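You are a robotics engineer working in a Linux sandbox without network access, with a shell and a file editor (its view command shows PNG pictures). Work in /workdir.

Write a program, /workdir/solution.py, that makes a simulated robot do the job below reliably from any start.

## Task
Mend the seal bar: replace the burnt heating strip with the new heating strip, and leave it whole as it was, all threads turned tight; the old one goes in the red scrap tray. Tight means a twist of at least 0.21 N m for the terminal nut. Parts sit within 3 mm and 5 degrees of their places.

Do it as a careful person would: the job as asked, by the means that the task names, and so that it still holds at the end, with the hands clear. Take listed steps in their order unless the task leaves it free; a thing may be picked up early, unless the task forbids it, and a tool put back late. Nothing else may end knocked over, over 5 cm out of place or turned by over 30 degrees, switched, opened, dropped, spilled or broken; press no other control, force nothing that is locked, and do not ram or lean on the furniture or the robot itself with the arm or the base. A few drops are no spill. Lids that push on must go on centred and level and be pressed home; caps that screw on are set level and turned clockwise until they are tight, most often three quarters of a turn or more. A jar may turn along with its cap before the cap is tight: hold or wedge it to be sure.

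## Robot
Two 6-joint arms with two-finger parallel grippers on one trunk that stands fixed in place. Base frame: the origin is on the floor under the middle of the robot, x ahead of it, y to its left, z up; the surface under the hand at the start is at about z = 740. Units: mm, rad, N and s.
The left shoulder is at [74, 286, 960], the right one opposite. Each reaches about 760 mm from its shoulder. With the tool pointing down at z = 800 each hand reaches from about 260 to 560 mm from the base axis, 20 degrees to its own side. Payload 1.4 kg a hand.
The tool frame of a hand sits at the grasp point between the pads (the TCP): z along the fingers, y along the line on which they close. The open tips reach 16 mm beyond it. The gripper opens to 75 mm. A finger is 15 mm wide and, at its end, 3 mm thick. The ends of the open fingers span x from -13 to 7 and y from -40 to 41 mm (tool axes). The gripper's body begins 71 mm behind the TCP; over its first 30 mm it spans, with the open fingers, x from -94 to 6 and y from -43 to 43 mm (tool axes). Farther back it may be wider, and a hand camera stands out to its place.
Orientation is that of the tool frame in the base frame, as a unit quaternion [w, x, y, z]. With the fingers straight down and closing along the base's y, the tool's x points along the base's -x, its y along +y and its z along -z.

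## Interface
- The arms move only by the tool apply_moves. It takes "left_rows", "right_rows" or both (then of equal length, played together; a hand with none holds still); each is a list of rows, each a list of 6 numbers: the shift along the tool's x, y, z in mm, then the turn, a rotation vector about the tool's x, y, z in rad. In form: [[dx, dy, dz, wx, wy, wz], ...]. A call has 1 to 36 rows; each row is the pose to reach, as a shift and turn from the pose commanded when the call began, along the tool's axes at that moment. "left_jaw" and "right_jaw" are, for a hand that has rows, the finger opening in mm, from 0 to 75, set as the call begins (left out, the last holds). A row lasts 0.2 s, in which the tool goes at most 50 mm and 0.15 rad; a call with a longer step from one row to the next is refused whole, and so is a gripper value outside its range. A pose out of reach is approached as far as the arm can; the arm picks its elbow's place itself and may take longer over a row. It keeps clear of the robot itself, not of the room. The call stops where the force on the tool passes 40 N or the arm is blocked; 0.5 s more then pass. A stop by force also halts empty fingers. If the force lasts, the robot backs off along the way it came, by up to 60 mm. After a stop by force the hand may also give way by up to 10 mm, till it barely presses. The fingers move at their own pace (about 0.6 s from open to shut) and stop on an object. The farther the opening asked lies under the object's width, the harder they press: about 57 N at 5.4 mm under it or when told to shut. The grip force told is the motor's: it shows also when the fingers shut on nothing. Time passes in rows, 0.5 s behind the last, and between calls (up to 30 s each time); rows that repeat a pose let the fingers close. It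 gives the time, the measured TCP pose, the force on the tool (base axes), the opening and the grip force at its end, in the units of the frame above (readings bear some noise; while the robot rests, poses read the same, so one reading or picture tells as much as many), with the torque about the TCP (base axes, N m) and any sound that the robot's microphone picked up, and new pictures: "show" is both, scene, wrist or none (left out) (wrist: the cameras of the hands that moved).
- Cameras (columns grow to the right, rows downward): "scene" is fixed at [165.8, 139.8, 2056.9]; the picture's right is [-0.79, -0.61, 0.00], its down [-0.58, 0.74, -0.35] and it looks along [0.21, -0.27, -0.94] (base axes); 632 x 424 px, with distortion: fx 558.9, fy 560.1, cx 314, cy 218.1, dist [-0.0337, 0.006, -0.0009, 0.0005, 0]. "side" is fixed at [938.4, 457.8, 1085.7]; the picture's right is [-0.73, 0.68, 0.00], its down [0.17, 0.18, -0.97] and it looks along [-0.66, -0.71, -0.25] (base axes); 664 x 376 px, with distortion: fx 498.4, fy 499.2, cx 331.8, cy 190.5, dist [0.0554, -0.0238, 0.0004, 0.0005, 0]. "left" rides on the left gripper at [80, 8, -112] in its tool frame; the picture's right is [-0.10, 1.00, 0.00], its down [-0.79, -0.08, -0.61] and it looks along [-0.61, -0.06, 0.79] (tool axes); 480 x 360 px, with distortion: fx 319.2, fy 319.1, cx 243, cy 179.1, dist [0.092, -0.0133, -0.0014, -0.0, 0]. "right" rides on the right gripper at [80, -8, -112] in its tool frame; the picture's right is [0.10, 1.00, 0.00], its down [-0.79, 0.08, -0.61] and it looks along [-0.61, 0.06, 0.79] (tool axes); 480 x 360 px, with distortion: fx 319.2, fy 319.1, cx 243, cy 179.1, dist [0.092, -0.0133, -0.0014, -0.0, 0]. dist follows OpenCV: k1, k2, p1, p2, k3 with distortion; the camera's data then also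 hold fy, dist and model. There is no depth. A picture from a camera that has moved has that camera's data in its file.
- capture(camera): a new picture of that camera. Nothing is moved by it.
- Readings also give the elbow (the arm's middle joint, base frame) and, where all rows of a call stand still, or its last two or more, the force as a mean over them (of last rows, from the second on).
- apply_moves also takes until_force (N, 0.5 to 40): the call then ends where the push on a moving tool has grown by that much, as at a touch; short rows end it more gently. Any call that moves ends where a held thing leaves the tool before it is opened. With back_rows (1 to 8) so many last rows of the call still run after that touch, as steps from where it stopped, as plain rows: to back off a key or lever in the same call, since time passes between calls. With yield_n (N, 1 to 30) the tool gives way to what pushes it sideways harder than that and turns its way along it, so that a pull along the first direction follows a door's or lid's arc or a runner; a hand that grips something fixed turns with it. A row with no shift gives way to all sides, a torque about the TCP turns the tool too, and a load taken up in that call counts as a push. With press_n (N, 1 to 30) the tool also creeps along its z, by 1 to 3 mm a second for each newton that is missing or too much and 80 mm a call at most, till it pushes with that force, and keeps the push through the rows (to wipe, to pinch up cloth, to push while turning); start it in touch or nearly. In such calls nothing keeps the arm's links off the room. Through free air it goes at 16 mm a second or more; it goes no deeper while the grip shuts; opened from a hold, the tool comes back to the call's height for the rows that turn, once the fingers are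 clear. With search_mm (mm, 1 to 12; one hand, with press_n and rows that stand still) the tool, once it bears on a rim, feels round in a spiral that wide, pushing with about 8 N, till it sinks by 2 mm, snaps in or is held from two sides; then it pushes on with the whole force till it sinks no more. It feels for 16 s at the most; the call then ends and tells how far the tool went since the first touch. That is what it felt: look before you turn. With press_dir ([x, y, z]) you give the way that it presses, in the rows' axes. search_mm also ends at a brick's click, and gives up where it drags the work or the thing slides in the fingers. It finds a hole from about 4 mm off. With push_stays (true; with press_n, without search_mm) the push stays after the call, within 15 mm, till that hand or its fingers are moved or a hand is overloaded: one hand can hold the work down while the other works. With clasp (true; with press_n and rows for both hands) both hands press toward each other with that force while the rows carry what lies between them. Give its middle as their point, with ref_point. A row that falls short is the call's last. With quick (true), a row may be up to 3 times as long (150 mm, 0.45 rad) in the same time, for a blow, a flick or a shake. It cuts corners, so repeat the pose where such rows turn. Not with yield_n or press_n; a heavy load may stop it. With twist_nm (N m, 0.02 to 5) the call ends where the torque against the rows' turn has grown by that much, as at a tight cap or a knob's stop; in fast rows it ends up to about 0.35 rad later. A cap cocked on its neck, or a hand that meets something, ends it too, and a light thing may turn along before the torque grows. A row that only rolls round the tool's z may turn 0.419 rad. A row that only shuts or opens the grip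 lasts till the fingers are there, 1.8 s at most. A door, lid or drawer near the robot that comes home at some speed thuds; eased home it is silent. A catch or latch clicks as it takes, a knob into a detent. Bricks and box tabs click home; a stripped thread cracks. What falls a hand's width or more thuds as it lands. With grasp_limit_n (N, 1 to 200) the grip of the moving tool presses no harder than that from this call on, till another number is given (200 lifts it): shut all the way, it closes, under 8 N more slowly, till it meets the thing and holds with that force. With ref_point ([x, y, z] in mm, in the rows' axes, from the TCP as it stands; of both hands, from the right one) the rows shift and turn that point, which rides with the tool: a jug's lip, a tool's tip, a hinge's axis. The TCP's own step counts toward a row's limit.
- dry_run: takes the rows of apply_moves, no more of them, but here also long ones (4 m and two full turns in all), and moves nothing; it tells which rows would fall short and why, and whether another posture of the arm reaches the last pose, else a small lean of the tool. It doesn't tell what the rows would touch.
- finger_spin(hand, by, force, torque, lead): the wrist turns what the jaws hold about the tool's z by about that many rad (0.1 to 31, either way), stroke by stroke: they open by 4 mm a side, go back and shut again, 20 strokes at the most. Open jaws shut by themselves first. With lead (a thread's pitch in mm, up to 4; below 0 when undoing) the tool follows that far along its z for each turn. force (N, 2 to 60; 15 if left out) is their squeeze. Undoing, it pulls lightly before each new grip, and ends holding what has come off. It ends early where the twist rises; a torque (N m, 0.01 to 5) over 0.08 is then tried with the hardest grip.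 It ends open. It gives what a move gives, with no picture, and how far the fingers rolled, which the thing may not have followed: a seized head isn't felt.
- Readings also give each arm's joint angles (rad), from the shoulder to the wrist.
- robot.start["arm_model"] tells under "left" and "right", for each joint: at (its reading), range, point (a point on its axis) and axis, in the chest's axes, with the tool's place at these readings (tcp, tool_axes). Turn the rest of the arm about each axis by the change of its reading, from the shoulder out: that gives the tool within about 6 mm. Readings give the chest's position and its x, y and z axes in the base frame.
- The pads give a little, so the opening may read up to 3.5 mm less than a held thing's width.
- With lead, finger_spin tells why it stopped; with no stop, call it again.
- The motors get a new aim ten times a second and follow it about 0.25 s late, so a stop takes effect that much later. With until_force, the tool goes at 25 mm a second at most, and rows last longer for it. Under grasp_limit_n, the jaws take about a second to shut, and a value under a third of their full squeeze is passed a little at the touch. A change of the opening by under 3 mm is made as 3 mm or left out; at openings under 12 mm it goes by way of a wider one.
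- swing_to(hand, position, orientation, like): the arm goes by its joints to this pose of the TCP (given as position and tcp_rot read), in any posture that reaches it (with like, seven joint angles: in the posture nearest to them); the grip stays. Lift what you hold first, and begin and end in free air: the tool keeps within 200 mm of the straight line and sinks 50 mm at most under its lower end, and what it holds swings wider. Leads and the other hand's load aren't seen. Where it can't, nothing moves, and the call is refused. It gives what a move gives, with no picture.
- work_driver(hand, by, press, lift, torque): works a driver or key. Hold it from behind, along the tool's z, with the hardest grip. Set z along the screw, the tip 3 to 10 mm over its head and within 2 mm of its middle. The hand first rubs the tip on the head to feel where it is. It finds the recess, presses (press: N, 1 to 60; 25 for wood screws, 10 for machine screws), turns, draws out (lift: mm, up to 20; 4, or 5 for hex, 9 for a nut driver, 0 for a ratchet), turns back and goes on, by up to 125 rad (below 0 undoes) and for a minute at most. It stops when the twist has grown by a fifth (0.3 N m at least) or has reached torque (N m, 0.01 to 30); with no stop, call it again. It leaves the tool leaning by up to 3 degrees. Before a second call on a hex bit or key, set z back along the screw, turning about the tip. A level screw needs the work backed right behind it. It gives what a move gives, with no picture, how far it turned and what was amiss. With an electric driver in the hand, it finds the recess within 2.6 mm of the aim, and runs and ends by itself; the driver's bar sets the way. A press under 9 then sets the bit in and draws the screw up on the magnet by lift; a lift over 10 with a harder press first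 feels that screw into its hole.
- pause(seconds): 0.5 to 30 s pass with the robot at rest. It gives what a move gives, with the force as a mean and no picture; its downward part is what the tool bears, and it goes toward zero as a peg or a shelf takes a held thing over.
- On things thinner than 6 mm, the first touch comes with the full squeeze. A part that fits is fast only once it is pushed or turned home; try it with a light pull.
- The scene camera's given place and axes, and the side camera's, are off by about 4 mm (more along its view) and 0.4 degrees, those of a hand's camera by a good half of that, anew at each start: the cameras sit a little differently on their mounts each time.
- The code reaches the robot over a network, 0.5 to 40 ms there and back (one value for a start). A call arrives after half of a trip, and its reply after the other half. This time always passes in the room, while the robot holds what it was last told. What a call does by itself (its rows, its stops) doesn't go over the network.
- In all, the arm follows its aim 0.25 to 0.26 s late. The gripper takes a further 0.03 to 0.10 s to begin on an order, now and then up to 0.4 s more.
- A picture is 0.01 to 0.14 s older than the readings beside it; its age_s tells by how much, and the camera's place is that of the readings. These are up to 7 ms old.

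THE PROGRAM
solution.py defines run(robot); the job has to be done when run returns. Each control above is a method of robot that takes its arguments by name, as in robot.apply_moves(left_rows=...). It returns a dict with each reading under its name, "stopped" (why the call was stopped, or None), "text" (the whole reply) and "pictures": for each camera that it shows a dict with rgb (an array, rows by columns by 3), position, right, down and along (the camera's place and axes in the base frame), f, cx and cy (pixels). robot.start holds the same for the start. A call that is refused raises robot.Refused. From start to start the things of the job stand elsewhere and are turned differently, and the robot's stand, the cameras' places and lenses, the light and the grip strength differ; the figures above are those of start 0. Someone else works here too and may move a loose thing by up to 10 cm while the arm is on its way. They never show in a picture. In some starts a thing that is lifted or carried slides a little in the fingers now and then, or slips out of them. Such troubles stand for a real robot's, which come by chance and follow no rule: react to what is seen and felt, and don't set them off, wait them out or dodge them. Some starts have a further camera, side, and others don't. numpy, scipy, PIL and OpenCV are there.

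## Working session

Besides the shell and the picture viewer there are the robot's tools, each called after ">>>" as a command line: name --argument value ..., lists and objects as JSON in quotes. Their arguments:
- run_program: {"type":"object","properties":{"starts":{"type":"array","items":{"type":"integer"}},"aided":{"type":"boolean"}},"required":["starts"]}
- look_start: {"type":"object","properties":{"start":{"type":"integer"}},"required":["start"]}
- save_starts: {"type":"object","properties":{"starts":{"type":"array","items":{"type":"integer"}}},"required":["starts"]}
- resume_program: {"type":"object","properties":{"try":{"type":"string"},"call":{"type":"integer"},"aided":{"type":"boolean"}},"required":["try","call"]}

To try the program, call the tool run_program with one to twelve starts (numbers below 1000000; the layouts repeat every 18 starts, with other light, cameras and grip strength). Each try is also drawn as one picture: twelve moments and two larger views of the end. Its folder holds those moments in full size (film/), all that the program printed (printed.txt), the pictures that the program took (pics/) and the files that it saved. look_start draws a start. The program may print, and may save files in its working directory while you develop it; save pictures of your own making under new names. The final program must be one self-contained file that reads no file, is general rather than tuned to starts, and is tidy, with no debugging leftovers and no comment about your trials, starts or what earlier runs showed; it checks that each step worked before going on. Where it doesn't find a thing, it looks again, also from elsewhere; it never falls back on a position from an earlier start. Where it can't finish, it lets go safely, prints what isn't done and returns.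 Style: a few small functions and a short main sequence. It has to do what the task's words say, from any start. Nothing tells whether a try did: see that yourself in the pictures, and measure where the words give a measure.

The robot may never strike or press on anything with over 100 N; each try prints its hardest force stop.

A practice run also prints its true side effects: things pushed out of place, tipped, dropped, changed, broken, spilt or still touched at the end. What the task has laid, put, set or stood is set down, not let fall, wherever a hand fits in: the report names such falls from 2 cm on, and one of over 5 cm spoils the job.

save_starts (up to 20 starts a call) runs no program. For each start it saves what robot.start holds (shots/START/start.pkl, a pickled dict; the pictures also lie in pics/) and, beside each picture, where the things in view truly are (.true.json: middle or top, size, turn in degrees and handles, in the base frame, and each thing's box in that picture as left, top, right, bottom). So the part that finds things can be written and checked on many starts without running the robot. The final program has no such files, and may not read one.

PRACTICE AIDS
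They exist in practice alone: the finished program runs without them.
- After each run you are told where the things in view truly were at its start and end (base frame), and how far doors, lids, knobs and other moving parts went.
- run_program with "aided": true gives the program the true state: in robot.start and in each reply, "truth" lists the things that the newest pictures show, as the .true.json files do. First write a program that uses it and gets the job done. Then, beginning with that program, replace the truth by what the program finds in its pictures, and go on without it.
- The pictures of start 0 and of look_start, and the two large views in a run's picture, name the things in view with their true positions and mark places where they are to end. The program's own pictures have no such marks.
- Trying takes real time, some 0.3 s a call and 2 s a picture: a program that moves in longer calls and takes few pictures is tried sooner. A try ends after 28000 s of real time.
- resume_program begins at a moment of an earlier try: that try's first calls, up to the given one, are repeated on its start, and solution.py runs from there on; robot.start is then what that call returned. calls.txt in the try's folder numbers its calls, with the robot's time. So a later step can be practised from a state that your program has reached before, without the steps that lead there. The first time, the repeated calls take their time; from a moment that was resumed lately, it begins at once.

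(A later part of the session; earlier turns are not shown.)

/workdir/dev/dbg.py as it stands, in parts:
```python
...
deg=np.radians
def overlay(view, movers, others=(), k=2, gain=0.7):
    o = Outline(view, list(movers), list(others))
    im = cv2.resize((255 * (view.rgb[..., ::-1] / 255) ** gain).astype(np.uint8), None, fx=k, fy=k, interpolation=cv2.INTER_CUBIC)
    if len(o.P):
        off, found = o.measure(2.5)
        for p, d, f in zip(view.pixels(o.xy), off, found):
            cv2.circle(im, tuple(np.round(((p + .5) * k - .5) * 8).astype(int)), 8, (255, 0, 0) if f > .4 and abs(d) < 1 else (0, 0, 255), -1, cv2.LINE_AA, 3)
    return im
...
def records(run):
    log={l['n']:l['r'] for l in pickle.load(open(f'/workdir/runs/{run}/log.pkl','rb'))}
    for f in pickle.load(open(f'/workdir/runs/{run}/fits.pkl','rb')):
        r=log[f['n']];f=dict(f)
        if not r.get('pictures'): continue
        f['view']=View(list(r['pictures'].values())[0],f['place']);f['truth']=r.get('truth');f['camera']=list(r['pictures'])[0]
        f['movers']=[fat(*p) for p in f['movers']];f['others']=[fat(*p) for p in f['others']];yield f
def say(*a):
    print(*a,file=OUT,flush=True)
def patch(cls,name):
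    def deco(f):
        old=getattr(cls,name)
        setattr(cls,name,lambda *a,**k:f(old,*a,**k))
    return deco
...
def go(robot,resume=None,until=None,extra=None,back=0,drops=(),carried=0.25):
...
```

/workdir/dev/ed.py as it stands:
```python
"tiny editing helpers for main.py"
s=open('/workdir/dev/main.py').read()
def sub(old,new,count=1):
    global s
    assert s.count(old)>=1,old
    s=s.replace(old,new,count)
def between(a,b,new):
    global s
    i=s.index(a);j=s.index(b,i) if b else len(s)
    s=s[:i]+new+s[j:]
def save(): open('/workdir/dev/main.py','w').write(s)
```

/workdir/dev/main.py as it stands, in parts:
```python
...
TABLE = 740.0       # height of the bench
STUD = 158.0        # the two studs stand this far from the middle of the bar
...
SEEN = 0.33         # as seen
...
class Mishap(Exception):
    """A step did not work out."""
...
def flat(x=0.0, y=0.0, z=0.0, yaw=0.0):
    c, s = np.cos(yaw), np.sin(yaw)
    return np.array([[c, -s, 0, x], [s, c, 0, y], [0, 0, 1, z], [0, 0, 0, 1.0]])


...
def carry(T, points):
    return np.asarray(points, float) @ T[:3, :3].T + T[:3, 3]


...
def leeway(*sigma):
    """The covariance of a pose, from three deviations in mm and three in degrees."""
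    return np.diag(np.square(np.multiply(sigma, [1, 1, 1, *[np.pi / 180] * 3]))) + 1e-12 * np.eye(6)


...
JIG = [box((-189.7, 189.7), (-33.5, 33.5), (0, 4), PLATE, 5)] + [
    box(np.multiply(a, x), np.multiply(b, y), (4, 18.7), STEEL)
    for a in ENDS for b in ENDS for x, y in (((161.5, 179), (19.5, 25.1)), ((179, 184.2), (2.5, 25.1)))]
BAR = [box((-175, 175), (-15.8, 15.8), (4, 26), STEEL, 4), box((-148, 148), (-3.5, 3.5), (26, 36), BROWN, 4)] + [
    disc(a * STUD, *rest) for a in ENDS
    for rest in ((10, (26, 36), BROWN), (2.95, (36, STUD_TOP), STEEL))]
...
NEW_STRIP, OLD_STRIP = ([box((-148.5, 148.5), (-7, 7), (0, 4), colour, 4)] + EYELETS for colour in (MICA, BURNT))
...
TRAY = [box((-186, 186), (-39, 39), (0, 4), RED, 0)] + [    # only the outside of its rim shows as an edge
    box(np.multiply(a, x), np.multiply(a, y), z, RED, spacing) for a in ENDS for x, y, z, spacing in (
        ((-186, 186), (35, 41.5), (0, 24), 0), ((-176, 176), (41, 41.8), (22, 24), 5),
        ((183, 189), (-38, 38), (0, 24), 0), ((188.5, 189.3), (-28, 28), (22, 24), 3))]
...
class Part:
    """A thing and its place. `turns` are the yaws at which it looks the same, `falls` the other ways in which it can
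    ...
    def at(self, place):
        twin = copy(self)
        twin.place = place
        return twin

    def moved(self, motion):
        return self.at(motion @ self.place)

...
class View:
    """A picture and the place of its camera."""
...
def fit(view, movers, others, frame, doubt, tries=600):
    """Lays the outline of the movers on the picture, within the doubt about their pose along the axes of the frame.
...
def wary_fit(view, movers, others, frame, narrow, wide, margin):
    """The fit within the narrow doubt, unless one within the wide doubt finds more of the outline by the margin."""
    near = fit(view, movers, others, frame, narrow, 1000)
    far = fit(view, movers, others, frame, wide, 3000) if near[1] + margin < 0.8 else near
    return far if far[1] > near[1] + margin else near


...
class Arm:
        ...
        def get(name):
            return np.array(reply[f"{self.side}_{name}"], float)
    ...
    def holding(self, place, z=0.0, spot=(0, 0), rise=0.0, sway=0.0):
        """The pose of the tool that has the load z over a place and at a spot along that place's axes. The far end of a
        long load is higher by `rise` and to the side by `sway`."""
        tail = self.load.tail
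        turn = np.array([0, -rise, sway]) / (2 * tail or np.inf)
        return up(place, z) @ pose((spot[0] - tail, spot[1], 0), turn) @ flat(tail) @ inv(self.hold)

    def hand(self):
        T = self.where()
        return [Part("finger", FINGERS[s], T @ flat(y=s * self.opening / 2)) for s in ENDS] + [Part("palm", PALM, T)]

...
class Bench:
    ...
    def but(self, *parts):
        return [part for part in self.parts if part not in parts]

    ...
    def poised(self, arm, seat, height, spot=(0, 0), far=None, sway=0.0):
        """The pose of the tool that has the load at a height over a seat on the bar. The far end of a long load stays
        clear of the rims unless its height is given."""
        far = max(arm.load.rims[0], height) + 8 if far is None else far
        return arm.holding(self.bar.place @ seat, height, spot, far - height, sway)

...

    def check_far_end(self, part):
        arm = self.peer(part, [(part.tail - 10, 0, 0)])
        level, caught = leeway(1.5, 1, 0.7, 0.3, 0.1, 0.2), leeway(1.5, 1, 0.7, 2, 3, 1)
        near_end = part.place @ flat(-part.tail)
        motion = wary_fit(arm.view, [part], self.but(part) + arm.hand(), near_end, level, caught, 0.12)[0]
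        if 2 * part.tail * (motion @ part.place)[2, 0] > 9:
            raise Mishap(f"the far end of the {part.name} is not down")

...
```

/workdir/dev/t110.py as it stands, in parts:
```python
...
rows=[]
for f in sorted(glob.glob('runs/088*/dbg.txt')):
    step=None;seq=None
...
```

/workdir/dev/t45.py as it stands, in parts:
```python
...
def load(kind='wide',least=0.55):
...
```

```bash
cd /workdir && nproc; grep -H "far end " runs/0[5-8]*/dbg.txt | grep -v MISHAP | sed 's#runs/##; s#/dbg.txt##' | awk 'length>0' | tail -150 | cut -c1-130; grep -l "far end of" runs/*/printed.txt | wc -l;  grep -H "far end of" runs/0[4-8]*/printed.txt
```

```text
2
056_start574:  far end 0.71 [ 0.3  2.4 -0.2]
061_start576:  far end 0.70 [-0.1  1.4 -0.6]
061_start576:  far end 0.87 [ 1.4  1.4 -0.9]
061_start577:  far end 0.89 [0.2 1.2 0.1]
061_start577:  far end 0.92 [0.4 0.2 0.1]
061_start578:  far end 0.72 [0.2 2.1 0. ]
061_start578:  far end 0.91 [ 1.3  1.4 -0.2]
061_start579:  far end 0.74 [0.9 1.4 0. ]
061_start579:  far end 0.80 [ 1.8  0.5 -0.3]
061_start581:  far end 0.63 [-0.6 -0.3 -0.1] | 0.78 [-0.1 -0.7 -1.4]
061_start581:  far end 0.65 [-0.1  0.5 -0.3] | 0.65 [ 0.1  0.7 -0.6]
061_start582:  far end 0.75 [0.3 0.8 0. ]
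061_start582:  far end 0.83 [ 0.7 -1.4 -0.6]
061_start588:  far end 0.84 [-0.3  0.8 -0.7]
061_start588:  far end 0.84 [-1.5  0.7 -1.5]
061_start591:  far end 0.81 [ 0.2  0.6 -0. ]
061_start591:  far end 0.82 [ 0.5 -0.5 -0.9]
062_start1823:  far end 0.83 [ 0.4 -0.4 -0.1]
062_start560:  far end 0.74 [ 0.2  0.9 -0. ]
062_start560:  far end 0.59 [ 1.2 -0.5 -0.2] | 0.83 [ 0.5  1.  -4.2]
062_start564:  far end 0.71 [-0.1  1.4 -0.2]
062_start564:  far end 0.81 [ 0.9 -0.4 -0.8]
062_start568:  far end 0.75 [ 1.3  0.6 -0. ]
062_start571:  far end 0.87 [0.4 0.7 0.1]
062_start571:  far end 0.86 [ 0.6  0.7 -0.9]
062_start574:  far end 0.83 [0.2 2.2 0. ]
062_start574:  far end 0.71 [-0.7  0.4 -0.1]
065_start1823:  far end 0.83 [ 0.8  0.8 -0.1]
065_start1823:  far end 0.85 [-0.5  0.4 -1. ]
065_start2400:  far end 0.75 [ 0.4  2.7 -0.2]
065_start2400:  far end 0.86 [ 1.   1.8 -0.9]
065_start2405:  far end 0.86 [ 0.1  2.2 -0. ]
065_start2405:  far end 0.68 [ 0.5 -0.2 -0.9]
065_start2411:  far end 0.77 [0.4 1.4 0.1]
065_start2411:  far end 0.86 [1.  0.4 0.8]
065_start2416:  far end 0.69 [0.4 2.3 0.1]
065_start2416:  far end 0.90 [1.2 2.7 0.3]
065_start568:  far end 0.58 [0.3 0.1 0.1] | 0.57 [0.1 0.3 0.5]
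065_start568:  far end 0.84 [-1.3  1.7 -1.5]
066_start3000:  far end 0.89 [0.5 0.6 0. ]
066_start3000:  far end 0.89 [-1.2  0.8 -1.2]
066_start3001:  far end 0.62 [-0.1  0.6 -0.2] | 0.62 [ 0.2  0.5 -0.6]
066_start3001:  far end 0.54 [ 1.  -0.1 -0.4] | 0.80 [-0.2  2.  11.2]
066_start3001:  far end 0.58 [ 1.1  1.2 -0.4] | 0.82 [-0.3  3.8 12. ]
066_start3001:  far end 0.56 [ 1.   0.9 -0.4] | 0.84 [ 0.   3.4 11.5]
066_start3001:  far end 0.47 [-0.3 -1.1 -0.5] | 0.60 [ 0.5 -1.2 -1.3]
066_start3002:  far end 0.90 [-0.4  2.2 -0. ]
066_start3002:  far end 0.83 [0.4 0.3 0.5]
066_start3003:  far end 0.71 [-0.2  0.8 -0.2]
066_start3003:  far end 0.86 [ 0.8 -0.1 -0.8]
066_start3004:  far end 0.82 [ 0.   2.9 -0.1]
066_start3004:  far end 0.80 [-1.2 -0.6  0.3]
066_start3005:  far end 0.72 [0.3 2.1 0.1]
066_start3005:  far end 0.70 [1.1 0.5 0.1]
066_start3006:  far end 0.79 [-0.1  1.9 -0.5]
066_start3006:  far end 0.86 [ 1.5  1.1 -0.8]
066_start3007:  far end 0.88 [-0.1  2.9 -0.1]
066_start3007:  far end 0.87 [-0.7  1.4 -0.9]
066_start3011:  far end 0.60 [ 0.4 -0.2  0. ] | 0.64 [ -0.9  -8.4 -16.2]
066_start3011:  far end 0.83 [-1.7  0.3 -0.7]
066_start3012:  far end 0.77 [-0.2  1.7 -0.2]
066_start3012:  far end 0.84 [ 0.3 -0.2 -1.1]
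066_start3015:  far end 0.71 [ 0.3  2.8 -0.1]
066_start3015:  far end 0.95 [-1.1  2.9  0.3]
066_start3016:  far end 0.88 [0.5 0.4 0.3]
066_start3016:  far end 0.77 [-1.2  0.9 -0.9]
074_start3996:  far end 0.71 [ 0.3  2.6 -0.6]
074_start3996:  far end 0.87 [-0.4  0.3 -1.2]
074_start3997:  far end 0.89 [0.3 2.3 0.2]
074_start3997:  far end 0.79 [ 0.1 -0.2  0.8]
074_start3998:  far end 0.81 [-0.   2.4  0.1]
074_start3998:  far end 0.96 [1.1 1.2 0.6]
074_start3999:  far end 0.60 [ 0.2  1.4 -0.1] | 0.63 [ 0.2  1.6 -0. ]
074_start3999:  far end 0.65 [ 1.7  0.5 -0.2] | 0.88 [-2.5  1.8  7.4]
074_start4001:  far end 0.81 [ 0.5 -0.1 -0. ]
074_start4001:  far end 0.56 [-0.2 -0.5 -0.5] | 0.61 [ 0.2 -0.2  0.2]
074_start4002:  far end 0.74 [ 0.3  3.2 -0.3]
074_start4002:  far end 0.87 [ 0.8 -1.2 -0.8]
074_start4005:  far end 0.59 [0.3 0.9 0. ] | 0.59 [0.1 1.  0.3]
074_start4005:  far end 0.78 [-1.6  0.5 -0.2]
074_start4006:  far end 0.79 [1.1 0.4 0.4]
074_start4006:  far end 0.65 [-0.8  0.6 -1.1] | 0.87 [ 0.2  1.1 -2.4]
074_start4007:  far end 0.84 [-0.2  0.9  0. ]
074_start4007:  far end 0.64 [ 0.9  1.6 -0.7] | 0.88 [-1.2  1.7  1.9]
074_start4008:  far end 0.91 [ 0.6  0.5 -0.1]
074_start4008:  far end 0.68 [ 1.1  1.3 -0.6]
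074_start4009:  far end 0.77 [-0.3  1.2 -0.1]
074_start4009:  far end 0.84 [ 1.2  0.2 -0.5]
074_start4011:  far end 0.76 [ 0.5  1.9 -0.2]
074_start4011:  far end 0.77 [ 0.5 -0.3 -1. ]
078_start70000:  far end 0.72 [-0.2  1.4 -0.1]
078_start70000:  far end 0.78 [-1.  -0.1  0.1]
078_start70001:  far end 0.70 [0.5 2.5 0.1]
078_start70001:  far end 0.69 [ 1.2 -0.2  0.3]
078_start70004:  far end 0.79 [0.2 2.4 0.1]
078_start70004:  far end 0.91 [1.3 1.4 0.3]
078_start70007:  far end 0.63 [-0.4  0.2 -0.2] | 0.73 [-0.4 -2.9 -6.3]
078_start70007:  far end 0.81 [-1.4  0.5 -0.6]
078_start70008:  far end 0.69 [ 0.2  2.6 -0.1]
078_start70008:  far end 0.75 [ 1.6 -1.3 -0.4]
078_start70010:  far end 0.92 [0.3 3.  0.1]
078_start70010:  far end 0.66 [ 0.6 -0.4  0.6] | 0.94 [-1.1 -1.3  2.5]
081_start81000:  far end 0.75 [ 0.1  2.3 -0.1]
081_start81000:  far end 0.89 [-0.3 -0.1 -0.9]
081_start81001:  far end 0.87 [0.3 3.2 0. ]
081_start81001:  far end 0.72 [1.3 1.9 0.3]
081_start81002:  far end 0.71 [ 0.1  1.4 -0.2]
081_start81002:  far end 0.86 [-2.2  1.3 -0.3]
081_start81003:  far end 0.76 [0.8 2.1 0. ]
081_start81003:  far end 0.91 [-0.1 -0.4 -0.8]
081_start81005:  far end 0.61 [-0.4  0.9 -0.3] | 0.87 [-0.1 -0.2 -2.4]
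081_start81005:  far end 0.53 [-0.2 -0.7 -1. ] | 0.60 [ 0.2 -0.7 -0.2]
081_start81006:  far end 0.70 [-0.1  2.  -0.1]
081_start81006:  far end 0.87 [ 0.8 -0.3 -0.9]
081_start81008:  far end 0.90 [0.4 2.9 0.1]
081_start81008:  far end 0.68 [0.9 1.3 1. ]
081_start81010:  far end 0.89 [1.1 0.5 0.2]
081_start81010:  far end 0.81 [-0.2  0.2 -0.9]
081_start81012:  far end 0.92 [ 1.1  0.1 -0.2]
081_start81012:  far end 0.84 [-1.4  1.3 -1.1]
081_start81013:  far end 0.85 [-0.1  1.6  0. ]
081_start81013:  far end 0.93 [ 1.8  1.6 -0.4]
081_start81014:  far end 0.77 [-0.4  1.8 -0.2]
081_start81014:  far end 0.81 [ 1.   1.3 -0.3]
081_start81015:  far end 0.78 [-0.1  1.6 -0.5]
081_start81015:  far end 0.89 [-0.1  1.5 -1.3]
088_start100001:  far end 0.92 [0.1 1.2 0.3]
088_start100001:  far end 0.81 [ 1.  -0.1 -0.5]
088_start100002:  far end 0.89 [0.8 0.5 0.1]
088_start100002:  far end 0.73 [-0.4  0.7 -1. ]
088_start100004:  far end 0.85 [-0.2  1.8  0. ]
088_start100004:  far end 0.79 [0.4 0.2 0.5]
088_start100005:  far end 0.80 [0.2 0.9 0.1]
088_start100005:  far end 0.91 [ 2.   1.8 -0.6]
088_start100007:  far end 0.80 [0.3 2.5 0.2]
088_start100007:  far end 0.88 [-1.4  0.   0.2]
088_start100008:  far end 0.74 [-0.4  2.1 -0.6]
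088_start100008:  far end 0.88 [ 1.2  0.1 -0.8]
088_start100014:  far end 0.69 [-0.1  1.3 -0.2]
088_start100014:  far end 0.82 [ 0.7  1.1 -1. ]
088_start99991:  far end 0.86 [ 0.  2. -0.]
088_start99991:  far end 0.70 [0.3 1.2 0.5]
088_start99995:  far end 0.72 [-0.3 -0.2 -0.1]
088_start99995:  far end 0.86 [-1.5  0.4 -0.9]
088_start99996:  far end 0.69 [-0.3 -0.3  0.1]
088_start99996:  far end 0.86 [ 0.8 -0.5 -0.9]
088_start99998:  far end 0.90 [0.  2.2 0.1]
088_start99998:  far end 0.79 [0.6 0.9 0.5]
088_start99999:  far end 0.77 [-0.3  2.1 -0.2]
088_start99999:  far end 0.64 [-0.7  2.6 -0.4] | 0.96 [-3.5  2.9  6.1]
3
runs/066_start3001/printed.txt:the far end of the cover is not down
runs/066_start3001/printed.txt:the far end of the cover is not down
runs/066_start3001/printed.txt:the far end of the cover is not down
```

```bash
cd /workdir/dev && grep -n "def refit" -A32 main.py; grep -n "def free_hands" -A30 main.py; grep -n "def sight_load" -B32 -A32 main.py; grep -n "def holding" -A14 main.py; grep -n "self.new = \|self.cover = \|self.old = " -A2 main.py
```

```text
1349:    def refit(self, part):
1350-        """Puts a part on its seat. A nut that is on its stud already stays there, as its thread may have caught."""
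1351-        self.retrieve(part)
1352-        if not self.on_stud(part):
1353-            self.deliver(part, self.bar, part.seat)
1354-
1355-    # ------------------------------------------------------------ the nuts
1356-
1357-    def sweep(self, nut, way):
1358-        """The arm that can turn the nut farthest, and the grips of one stroke. That runs anticlockwise for the way 1
1359-        and clockwise for -1."""
1360-        heights, options = self.heights(), []
1361-        for arm, lean in product(self.arms, LEANS):
1362-            point = (0, 0, 8.5 + 3 * lean)    # high enough for the fingers to miss the clamp
1363-            grips = [pinch(point, arm.bearing(nut.place[:3, 3]) + way * h, lean) for h in np.linspace(-1.2, 1.2, 19)]
1364-            efforts = np.array([arm.effort(nut.place @ grip, heights) for grip in grips])
1365-            runs = label(efforts < max(2, self.attempt))[0]
1366-            for run in range(1, runs.max() + 1):
1367-                steps = np.flatnonzero(runs == run)
1368-                worth = len(steps) / 7 - efforts[steps].mean() - lean ** 2 - self.whim()
1369-                options.append((worth, arm, grips[steps[0]:steps[-1] + 1]))
1370-        _, arm, grips = max(options, key=lambda o: o[0], default=(0, None, []))
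1371-        if len(grips) < 4:
1372-            raise Mishap("neither arm can turn the nut")
1373-        return arm, grips
1374-
1375-    def face(self, nut, way):
1376-        """Brings a hand round the nut to turn it. The choice is made again once that arm knows its errors."""
1377-        nut.place = pose(nut.place[:3, 3])
1378-        for _ in range(2):
1379-            arm, grips = self.sweep(nut, way)
1380-            self.use(arm, nut.place[:3, 3])
1381-        for grip in grips[-1], grips[len(grips) // 2]:
1524:    def free_hands(self):
1525-        """Opens the fingers. What they still hold is set down first, unless it has not come away at all."""
1526-        for arm in self.arms:
1527-            if arm.holds() and norm(gap(arm.load.place, arm.load.lay)[:3]) < 6:
1528-                arm.load.undone = min(arm.load.undone, NUT_TURNS - 1)
1529-                self.note_drop(arm)
1530-            if arm.holds():
1531-                support, place = arm.load.refuge
1532-                self.lift(arm)
1533-                if support.lost:
1534-                    arm.travel(arm.holding(arm.load.lay, TABLE + CARRY - arm.load.lay[2, 3]))
1535-                    support.lost = False
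1536-                    self.find([support], support.place)
1537-                self.put(arm, support, place)
1538-            elif arm.aside is None:
1539-                if arm.load:
1540-                    self.note_drop(arm)
1541-                arm.move(jaw=min(arm.opening + 14, 55))
1542-
1543-    def track_down(self, part):
1544-        """Finds a lost part by what has changed on the bench. If it shows nowhere, its last place is tried again."""
1545-        def backdrop(z):
1546-            return first.from_above(z) - first.drawn(parts, first.rays(z))[0] + first.drawn(others, first.rays(z))[0]
1547-
1548-        (firsts, parts), last, mounted, others = self.at_first, part.place, self.mounted, self.but(part)
1549-        self.mounted = [other for other in mounted if other is not part]
1550-        odds = np.exp(-norm(MAP - last[:2, 3], axis=2) / 1200)
1551-        for first, view in zip(firsts, self.overviews()):
1552-            part.place = flat(z=TABLE)
1553-            places = [place for likeness, place in likely_places(view, [part], odds, backdrop) if likeness > 0.5]
1554-            for place in places[:2]:
773-        """Takes in the pose at which the tool was seen, given a doubt about the things that showed it."""
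774-        noise = 2 * inv(info + inv(leeway(50, 50, 50, 10, 10, 10))) + leeway(0.18, 0.18, 0.18, 0.08, 0.08, 0.08)
775-        self.errors.learn(self.state(self.q), gap(seen, self.chain(self.q)[0]), noise + doubt)
776-        self.place_load()
777-        self.view.place = self.where() @ self.mount
778-
779-    def orient(self, firm, slack, others):
780-        """Corrects the arm by the firm parts in the last picture; the slack ones help to find them. Tells whether they
781-        were seen clearly."""
782-        T, others, doubt = self.where(), others + self.hand(), self.doubt()
783-        wide = 6 * doubt + leeway(2, 2, 2, 0.7, 0.7, 0.7) if self.errors.errors else doubt
784-        rough, share, _ = wary_fit(self.view, firm + slack, others, pose(T[:3, 3]), doubt, wide, 0.04)
785-        firm, slack = ([part.moved(rough) for part in parts] for parts in (firm, slack))
786-        fine, sure, info = fit(self.view, firm, slack + others, pose((rough @ T)[:3, 3]), leeway(3, 3, 3, 1, 1, 1), 0)
787-        clear = min(share, sure) > SEEN and max(share, sure) > CLEAR
788-        if clear:
789-            self.learn(inv(fine @ rough) @ T, info, 0)
790-        return clear
791-
792-    def sight(self, movers, others, doubt, tries=600, least=SEEN):
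793-        """Fits standing parts to the last picture and shares the misfit out between the arm's error and the parts'
794-        place. Gives the motion that corrects that place, or None if the picture does not show them."""
795-        T, place = self.where(), movers[0].place
796-        there, back = levered(place[:3, 3] - T[:3, 3]), levered(T[:3, 3] - place[:3, 3])
797-        both = doubt + there @ self.doubt() @ there.T
798-        motion, share, info = fit(self.view, movers, others + self.hand(), pose(place[:3, 3]), both, tries)
799-        if share < least:
800-            return None
801-        self.learn(nudge(T, -back @ gap(motion @ place, place)), there.T @ info @ there, back @ doubt @ back.T)
802-        free = np.diag(doubt) > np.diag(leeway(0.2, 0.2, 0.2, 0.01, 0.01, 0.01))
803-        return nudge(place, gap(self.where() @ inv(T) @ motion @ place, place) * free) @ inv(place)
804-
805:    def sight_load(self, others):
806-        """Finds how the load sits in the fingers; it may have slid down."""
807-        def tried(slide):
808-            motion, share, _ = wary_fit(self.view, [self.load.moved(slide)], others, slide @ pads, firm, slid, 0.15)
809-            return motion @ slide, share
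810-
811-        T, others = self.where(), others + self.hand()
812-        if not self.holds():
813-            raise Mishap(f"the {self.load.name} has left the fingers")
814-        self.load.place, pads = T @ self.gripped, T @ flat(z=12)
815-        firm = leeway(1, 0.4, 0.5, 0.4, 0.4, 0.4)
816-        slid = firm + np.pad(9 * np.outer(T[2, :3], T[2, :3]), (0, 3))
817-        motion, share = tried(np.eye(4))
818-        if share < CLEAR or gap(motion @ pads, pads)[2] > 3:
819-            lower = max((tried(flat(z=-drop)) for drop in (7, 14)), key=lambda found: found[1])
820-            motion, share = lower if lower[1] > min(share + 0.15, 0.6) else (motion, share)
821-        if share > SEEN:
822-            self.hold = inv(T) @ motion @ self.load.place
823-            if norm(gap(motion @ pads, pads)[:3]) > 3:
824-                self.gripped = self.hold
825-        self.place_load()
826-
827-
828-# ---------------------------------------------------------------- the bench
829-
830-class Bench:
831-    """What is on the bench, and what the arms can do with it."""
832-
833-    def __init__(self, robot):
834-        self.robot, self.arms = robot, [Arm(robot, "left", 0.0), Arm(robot, "right", -1.45)]
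835-        self.arms[1].other, self.arms[0].other = self.arms
836-        self.top, self.jig, self.bar = Part("bench top", [], np.eye(4)), Part("jig", JIG), Part("seal bar", BAR)
837-        self.tray, self.rest = Part("scrap tray", TRAY), Part("strip rest", REST)
611:    def holding(self, place, z=0.0, spot=(0, 0), rise=0.0, sway=0.0):
612-        """The pose of the tool that has the load z over a place and at a spot along that place's axes. The far end of a
613-        long load is higher by `rise` and to the side by `sway`."""
614-        tail = self.load.tail
615-        turn = np.array([0, -rise, sway]) / (2 * tail or np.inf)
616-        return up(place, z) @ pose((spot[0] - tail, spot[1], 0), turn) @ flat(tail) @ inv(self.hold)
617-
618-    def hand(self):
619-        T = self.where()
620-        return [Part("finger", FINGERS[s], T @ flat(y=s * self.opening / 2)) for s in ENDS] + [Part("palm", PALM, T)]
621-
622-    def polar(self, T):
623-        """A pose as its bearing, its heading from there, and the shift and turn that are left without these two."""
624-        bearing = self.bearing(T[:3, 3])
625-        T = inv(flat(*self.points[0], bearing)) @ T
838:        self.new = Part("new strip", NEW_STRIP, span=(338, 14, 4), grips=lengthwise([-134], -5),
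839-                        spare=lengthwise([-50, 50, 134], -5), seat=flat(z=36), rims=(STUD_TOP, SHANK), tail=STUD)
840:        self.old = Part("burnt strip", OLD_STRIP, span=(338, 14, 4), grips=lengthwise([-40, 40, 100], -4.5),
841-                        spare=lengthwise([-134, 134], -4.5), seat=flat(z=36), tail=STUD)
842:        self.cover = Part("cover", COVER, falls=[(90, 0), (-90, 0), (180, 0)], span=(288, 22, 16),
843-                          grips=lengthwise([-120], 4), spare=lengthwise([-40, 40, 120], 4), core=(0, 0, 8),
844-                          seat=flat(z=27), rims=[40], tail=144)
```

```bash
cd /workdir/dev && sed -n '/^class View/,/def shows/p' main.py | head -30; cat ../runs/089_start120021/pics/309_right.json | head -c 900; cat > t90.py <<'E'
import sys,json,glob,os
from multiprocessing import Pool
os.environ['OMP_NUM_THREADS']='1'
import dbg
from dbg import *
from PIL import Image
level=leeway(1.5, 1, 0.7, 0.3, 0.1, 0.2)
def test(view,part,others):
    near=part.place@flat(-part.tail);out=[]
    for side in (0,-14,14):
        T=near@flat(yaw=side/(2*part.tail))
        m,s,_=main.fit(view,[part.at(T@flat(part.tail))],others,T,leeway(1.5,1,0.7,0.3,0.2,0.3 if side else 0.2))
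        out.append('%.2f %s'%(s,carry(inv(part.place)@m@T,(2*part.tail,0,0))[1:]))
    m,s,_=main.fit(view,[part],others,near,leeway(1.5, 1, 0.7, 2, 3, 1),3000)
    out.append('wide %.2f %s'%(s,carry(inv(part.place)@m@near,(2*part.tail,0,0))[1:]))
    return ' | '.join(out)
def good(run):
    for f in records(run):
        if f['movers'][0].name=='new strip' and len(f['movers'])==1 and np.allclose(f['args'][1],level):
            return run+' '+test(f['view'],f['movers'][0],f['others'])
if __name__=='__main__':
    P='/workdir/runs/089_start120021/pics/309_right'
    pic=json.load(open(P+'.json'));pic=pic.get('camera',pic) if isinstance(pic.get('camera'),dict) else pic;pic['rgb']=np.array(Image.open(P+'.png').convert('RGB'))
    v=View(pic);W=flat(474,-171,TABLE,deg(45))
    jig,bar,new=Part('jig',JIG,W),Part('seal bar',BAR,W),Part('new strip',NEW_STRIP,W@flat(z=36),tail=STUD)
    tray=Part('scrap tray',TRAY,flat(456,0,TABLE,deg(50)))
    for name,slack in ('alone',[tray]),('with strip',[new]):
        m,s,_=main.fit(v,[jig,bar]+slack,[],v.place,leeway(6,6,6,3,3,3),6000)
        m2,s2,_=main.fit(v,[jig.moved(m),bar.moved(m)],[new.moved(m)],v.place,leeway(3,3,3,1,1,1),0);m=m2@m
        ps=[p.moved(m) for p in (jig,bar,new)];ps[2].tail=STUD
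        print(name,s,s2,test(v,ps[2],ps[:2]));cv2.imwrite('/workdir/view/fe_%s.jpg'%name[0],overlay(v,ps))
E
sed -i "s/return run+' '+test(f\['view'\],f\['movers'\]\[0\],f\['others'\])/f['movers'][0].tail=STUD;return run+' '+test(f['view'],f['movers'][0],f['others'])/" t90.py
time python t90.py
```

```text
class View:
    """A picture and the place of its camera."""

    def __init__(self, pic, place=None):
        self.pic, self.rgb, self.f, self.slopes = pic, pic["rgb"].astype(np.float32), pic["f"], {}
        axes = Rotation.from_matrix(np.column_stack([pic["right"], pic["down"], pic["along"]])).as_matrix()
        self.place = pose(pic["position"], axes) if place is None else place

    def pixels(self, xy):
        k1, k2, p1, p2, k3 = self.pic.get("dist", np.zeros(5))
        x, y = xy[..., 0], xy[..., 1]
        r2 = np.minimum(x * x + y * y, 1.5)
        k = 1 + r2 * (k1 + r2 * (k2 + r2 * k3))
        u = x * k + 2 * p1 * x * y + p2 * (r2 + 2 * x * x)
        v = y * k + 2 * p2 * x * y + p1 * (r2 + 2 * y * y)
        return np.stack([self.f * u + self.pic["cx"], self.pic.get("fy", self.f) * v + self.pic["cy"]], -1)

    def shows(self, xy):
{"position": [414.4, -147.9, 945.4], "right": [-0.5244, 0.8512, -0.0194], "down": [0.4243, 0.2809, 0.8609], "along": [0.7383, 0.4432, -0.5084], "f": 319.2, "cx": 243.0, "cy": 179.1, "fy": 319.1, "dist": [0.092, -0.0133, -0.0014, -0.0, 0], "model": "radial", "age_s": 0.051}alone 0.7308723550031078 0.7406812206896042 0.22 [-2.3  0.6] | 0.38 [-12.9  -0.4] | 0.81 [13.5  0.9] | wide 0.81 [13.6  1.4]
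with strip 0.5880294965265727 0.7977607708048025 0.24 [ 0.4 -0.3] | 0.38 [-13.4  -0.4] | 0.81 [13.3  1.2] | wide 0.81 [13.4  2.1]
real	0m2.190s
user	0m1.965s
sys	0m0.252s
```

```bash
cd /workdir/dev && grep -n "^FAINT\|^SEEN\|^CLEAR\|FAINT,\|^BESIDE" main.py; sed -n '/^class Part/,/def at/p' main.py; grep -n "def unload" -A10 main.py
```

```text
29:BESIDE = 5.5        # a part that sinks farther than this from a stud has missed it
31:FAINT = 0.2         # share of its outline by which a part counts as glimpsed,
32:SEEN = 0.33         # as seen
33:CLEAR = 0.47        # and as seen clearly
class Part:
    """A thing and its place. `turns` are the yaws at which it looks the same, `falls` the other ways in which it can
    lie, `span` its three sizes between the fingers, `grips` the points and headings at which the fingertips may
    hold it, `spare` more of these that only serve off the bar, `core` the point by which it is turned over, `seat` its
    place on the bar, `rims` the levels at which it may catch on the way there and `tail` the distance to the end of a
    long part."""

    def __init__(self, name, solids, place=None, turns=2, falls=(), span=(), grips=(), spare=(), core=(0, 0, 0),
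                 seat=np.eye(4), rims=(), tail=0.0):
        self.name, self.solids, self.place = name, solids, place
        self.span, self.grips, self.spare, self.core, self.seat, self.tail = span, grips, spare, core, seat, tail
        self.rims = np.subtract(rims, seat[2, 3])
        self.spine = np.outer(np.linspace(-tail, tail, 7 if tail else 1), (1, 0, 0))
        self.turns = [flat(yaw=2 * np.pi * k / turns) for k in range(turns)]
        self.rests = [pose(turn=np.radians((roll, pitch, 0))) for roll, pitch in ((0, 0), *falls)]
        self.lay = self.refuge = None     # where it last lay, and where it can be set down
        self.lost = self.astray = False   # whether it has to be found anew, and whether it may lie askew on something
        self.undone = 0.0                 # the turns by which it is unscrewed

    def at(self, place):
605:    def unload(self, place):
606-        """Notes that the load now rests at the place, and gives it."""
607-        part, self.load = self.load, None
608-        part.place, part.astray = place, False
609-        return part
610-
611-    def holding(self, place, z=0.0, spot=(0, 0), rise=0.0, sway=0.0):
612-        """The pose of the tool that has the load z over a place and at a spot along that place's axes. The far end of a
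613-        long load is higher by `rise` and to the side by `sway`."""
614-        tail = self.load.tail
615-        turn = np.array([0, -rise, sway]) / (2 * tail or np.inf)
```

```bash
cd /workdir/dev && python - <<'E'
from ed import *
sub("""        self.undone = 0.0                 # the turns by which it is unscrewed
""","""        self.undone = 0.0                 # the turns by which it is unscrewed
        self.skew = 0.0                   # how far to the side its far end is aimed, after a miss on the other side
""")
sub("return arm.holding(self.bar.place @ seat, height, spot, far - height, sway)","return arm.holding(self.bar.place @ seat, height, spot, far - height, sway + arm.load.skew)")
sub('''    def check_far_end(self, part):
''','''    def check_far_end(self, part):
        """Looks whether the far end of a long part has come down on its seat, and not beside it."""
''')
sub('''        motion = wary_fit(arm.view, [part], self.but(part) + arm.hand(), near_end, level, caught, 0.12)[0]
        if 2 * part.tail * (motion @ part.place)[2, 0] > 9:
''','''        motion, share, _ = wary_fit(arm.view, [part], self.but(part) + arm.hand(), near_end, level, caught, 0.12)
        aside = carry(inv(part.place) @ motion @ part.place, (part.tail, 0, 0))[1]
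        part.lost = share < SEEN
        if part.lost:
            raise Mishap(f"the far end of the {part.name} is not seen")
        if abs(aside) > 7.5:
            part.place = near_end @ flat(yaw=aside / (2 * part.tail)) @ flat(part.tail)
            part.skew -= 4 * np.sign(aside)
            raise Mishap(f"the far end of the {part.name} has come down beside its seat")
        if 2 * part.tail * (motion @ part.place)[2, 0] > 9:
''')
save()
E
cat >> dbg.py <<'E'
MISS=0
@patch(Bench,'descend')
def _(old,B,A,seat,floor):
    if MISS and A.load is B.new and not last.get('missed'):
        last['missed']=1;B.new.skew=MISS*(1 if DICE.random()<.5 else -1);say('  FORCED',B.new.skew)
        try: return old(B,A,seat,floor)
        finally: B.new.skew=0.0
    return old(B,A,seat,floor)
E
cat > ../solution.py <<'X'
import sys
sys.path.insert(0,'/workdir/dev')
import dbg
def run(robot):
    dbg.MISS=19
    dbg.go(robot,until=9)
X
awk 'length>120' main.py; python -c "import dbg"; grep -h "far end " ../runs/0[4-8]*/dbg.txt | grep -v MISHAP | awk '{print $3}' | sort -n | head -5 | tr '\n' ' '
```

```text
0.23 0.45 0.47 0.48 0.52 
```

>>> run_program --starts '[120021,120016,120008]' --aided true

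```text
start 120021: the program ran to its end; ended at 1135 s after 509 calls; force stops 0; side effects: none; picture: runs/090_start120021/film.png
truly, at the start (base frame, mm): new heating strip middle [596.0, -240.0, 756.0], turned -127.0 degrees; non-stick cover middle [474.0, -171.0, 775.0], turned -135.0 degrees; end clamp middle [581.0, -64.0, 787.0], turned -135.0 degrees; end clamp middle [368.0, -277.0, 787.0], turned 45.0 degrees; terminal nut middle [586.0, -59.0, 802.0], turned -135.0 degrees; terminal nut middle [363.0, -282.0, 802.0], turned -135.0 degrees; scrap top [456.0, -1.0, 744.0], turned -130.0 degrees; seal bar middle [474.0, -171.0, 775.0], turned -135.0 degrees; red scrap tray middle [456.0, -1.0, 752.0], turned -130.0 degrees; figure eight type block middle [163.0, -514.0, 761.0], turned -135.0 degrees; type tray middle [122.0, -508.0, 746.0], turned -135.0 degrees; strip rest middle [616.0, -255.0, 747.0], turned -127.0 degrees; figure two type block middle [128.0, -549.0, 761.0], turned -135.0 degrees
truly, at the end (base frame, mm): new heating strip middle [465.0, -170.0, 786.0], turned -137.0 degrees; non-stick cover middle [464.0, -171.0, 783.0], turned -137.0 degrees; end clamp middle [393.0, -393.0, 747.0], turned 158.0 degrees; end clamp middle [373.0, -457.0, 747.0], turned -23.0 degrees; terminal nut middle [521.0, -247.0, 748.0], turned 115.0 degrees; terminal nut middle [430.0, -336.0, 748.0], turned 171.0 degrees; burnt heating strip middle [455.0, -3.0, 746.0], turned -131.0 degrees; scrap top [454.0, 1.0, 744.0], turned -130.0 degrees; slash type block middle [81.0, -503.0, 761.0], turned -135.0 degrees; figure six type block middle [117.0, -467.0, 761.0], turned -135.0 degrees; slash type block middle [35.0,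 -456.0, 761.0], turned -135.0 degrees; figure two type block middle [128.0, -549.0, 761.0], turned -135.0 degrees; figure eight type block middle [163.0, -514.0, 761.0], turned -135.0 degrees; type tray middle [122.0, -508.0, 746.0], turned -135.0 degrees; frame nut middle [-49.0, -496.0, 748.0], turned 45.0 degrees; figure four type block middle [175.0, -596.0, 761.0], turned -135.0 degrees
the new strip is not seen at its place
the bar is not seen clearly
the bar is not seen clearly
the bar is not seen clearly
the bar is not seen clearly
the cover is not seen at its place
the cover is not seen at its place
the bar is not seen clearly

start 120016: the program ran to its end; ended at 1369 s after 597 calls; force stops 0; side effects: none; picture: runs/090_start120016/film.png
truly, at the start (base frame, mm): new heating strip middle [484.0, 61.0, 756.0], turned -90.0 degrees; non-stick cover middle [406.0, -35.0, 775.0], turned -90.0 degrees; end clamp middle [406.0, 115.0, 787.0], turned -90.0 degrees; end clamp middle [406.0, -185.0, 787.0], turned 90.0 degrees; terminal nut middle [406.0, 123.0, 802.0], turned -90.0 degrees; terminal nut middle [406.0, -193.0, 802.0], turned -90.0 degrees; scrap top [296.0, -76.0, 744.0], turned -90.0 degrees; dash type block middle [297.0, -498.0, 761.0], turned -90.0 degrees; figure six type block middle [363.0, -498.0, 761.0], turned -90.0 degrees; slash type block middle [297.0, -548.0, 761.0], turned -90.0 degrees; slash type block middle [363.0, -548.0, 761.0], turned -90.0 degrees; figure eight type block middle [429.0, -498.0, 761.0], turned -90.0 degrees; type tray middle [396.0, -523.0, 746.0], turned -90.0 degrees; figure two type block middle [429.0, -548.0, 761.0], turned -90.0 degrees; frame nut middle [266.0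, -635.0, 748.0], turned 90.0 degrees; figure seven type block middle [495.0, -498.0, 761.0], turned -90.0 degrees
truly, at the end (base frame, mm): new heating strip middle [375.0, -31.0, 764.0], turned -101.0 degrees; non-stick cover middle [563.0, 36.0, 751.0], turned -89.0 degrees; end clamp middle [324.0, 179.0, 747.0], turned -22.0 degrees; end clamp middle [473.0, -269.0, 747.0], turned 0.0 degrees; terminal nut middle [408.0, 209.0, 748.0], turned -131.0 degrees; terminal nut middle [409.0, -270.0, 748.0], turned -171.0 degrees; burnt heating strip middle [291.0, -75.0, 746.0], turned -92.0 degrees; scrap top [292.0, -76.0, 744.0], turned -91.0 degrees; strip rest middle [504.0, 59.0, 747.0], turned -89.0 degrees; seal bar middle [406.0, -35.0, 775.0], turned -90.0 degrees; dash type block middle [297.0, -498.0, 761.0], turned -90.0 degrees; slash type block middle [297.0, -548.0, 761.0], turned -90.0 degrees; leaflet middle [721.0, -132.0, 873.0], turned -95.0 degrees; frame nut middle [266.0, -635.0, 748.0], turned 90.0 degrees; red scrap tray middle [292.0, -76.0, 752.0], turned -91.0 degrees; figure six type block middle [363.0, -498.0, 761.0], turned -90.0 degrees
the cover does not go down
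the cover does not go on
the cover does not go down
the cover does not go down
the cover does not go down
the cover does not go down
the cover does not go down
the cover is not seen at its place
FAILED Mishap('giving up after 8 attempts')

start 120008: the program ran to its end; ended at 1311 s after 561 calls; force stops 0; side effects: none; picture: runs/090_start120008/film.png
truly, at the start (base frame, mm): new heating strip middle [434.0, -194.0, 756.0], turned -136.0 degrees; non-stick cover middle [368.0, -135.0, 775.0], turned -135.0 degrees; end clamp middle [475.0, -29.0, 787.0], turned -135.0 degrees; end clamp middle [262.0, -242.0, 787.0], turned 45.0 degrees; terminal nut middle [480.0, -23.0, 802.0], turned -135.0 degrees; terminal nut middle [257.0, -247.0, 802.0], turned -135.0 degrees; burnt heating strip middle [368.0, -135.0, 778.0], turned -135.0 degrees; scrap top [300.0, -38.0, 744.0], turned -140.0 degrees; red scrap tray middle [300.0, -38.0, 752.0], turned -140.0 degrees; seal bar middle [368.0, -135.0, 775.0], turned -135.0 degrees; strip rest middle [452.0, -212.0, 747.0], turned -136.0 degrees; leaflet middle [638.0, -306.0, 873.0], turned -145.0 degrees
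truly, at the end (base frame, mm): new heating strip middle [345.0, -116.0, 764.0], turned -124.0 degrees; non-stick cover middle [477.0, -233.0, 762.0], turned -132.0 degrees; end clamp middle [330.0, -463.0, 747.0], turned 135.0 degrees; end clamp middle [335.0, -374.0, 747.0], turned 67.0 degrees; terminal nut middle [509.0, 70.0, 748.0], turned 175.0 degrees; terminal nut middle [274.0, -409.0, 748.0], turned 78.0 degrees; burnt heating strip middle [300.0, -34.0, 746.0], turned -139.0 degrees; scrap top [296.0, -35.0, 744.0], turned -139.0 degrees; strip rest middle [452.0, -208.0, 747.0], turned -137.0 degrees; seal bar middle [369.0, -135.0, 775.0], turned -135.0 degrees; leaflet middle [649.0, -320.0, 873.0], turned -142.0 degrees; red scrap tray middle [296.0, -35.0, 752.0], turned -139.0 degrees; figure seven type block middle [104.0, -525.0, 761.0], turned -135.0 degrees; figure four type block middle [68.0, -561.0, 761.0], turned -135.0 degrees; type tray middle [16.0, -473.0, 746.0], turned -135.0 degrees
the cover does not go down
the cover does not go down
the cover does not go down
the cover does not go down
the cover does not go down
the fingers missed the cover
the cover does not go on
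stopped in row 3 (right hand): the arm was blocked; the commanded pose is now the measured one
FAILED Mishap('giving up after 8 attempts')
```

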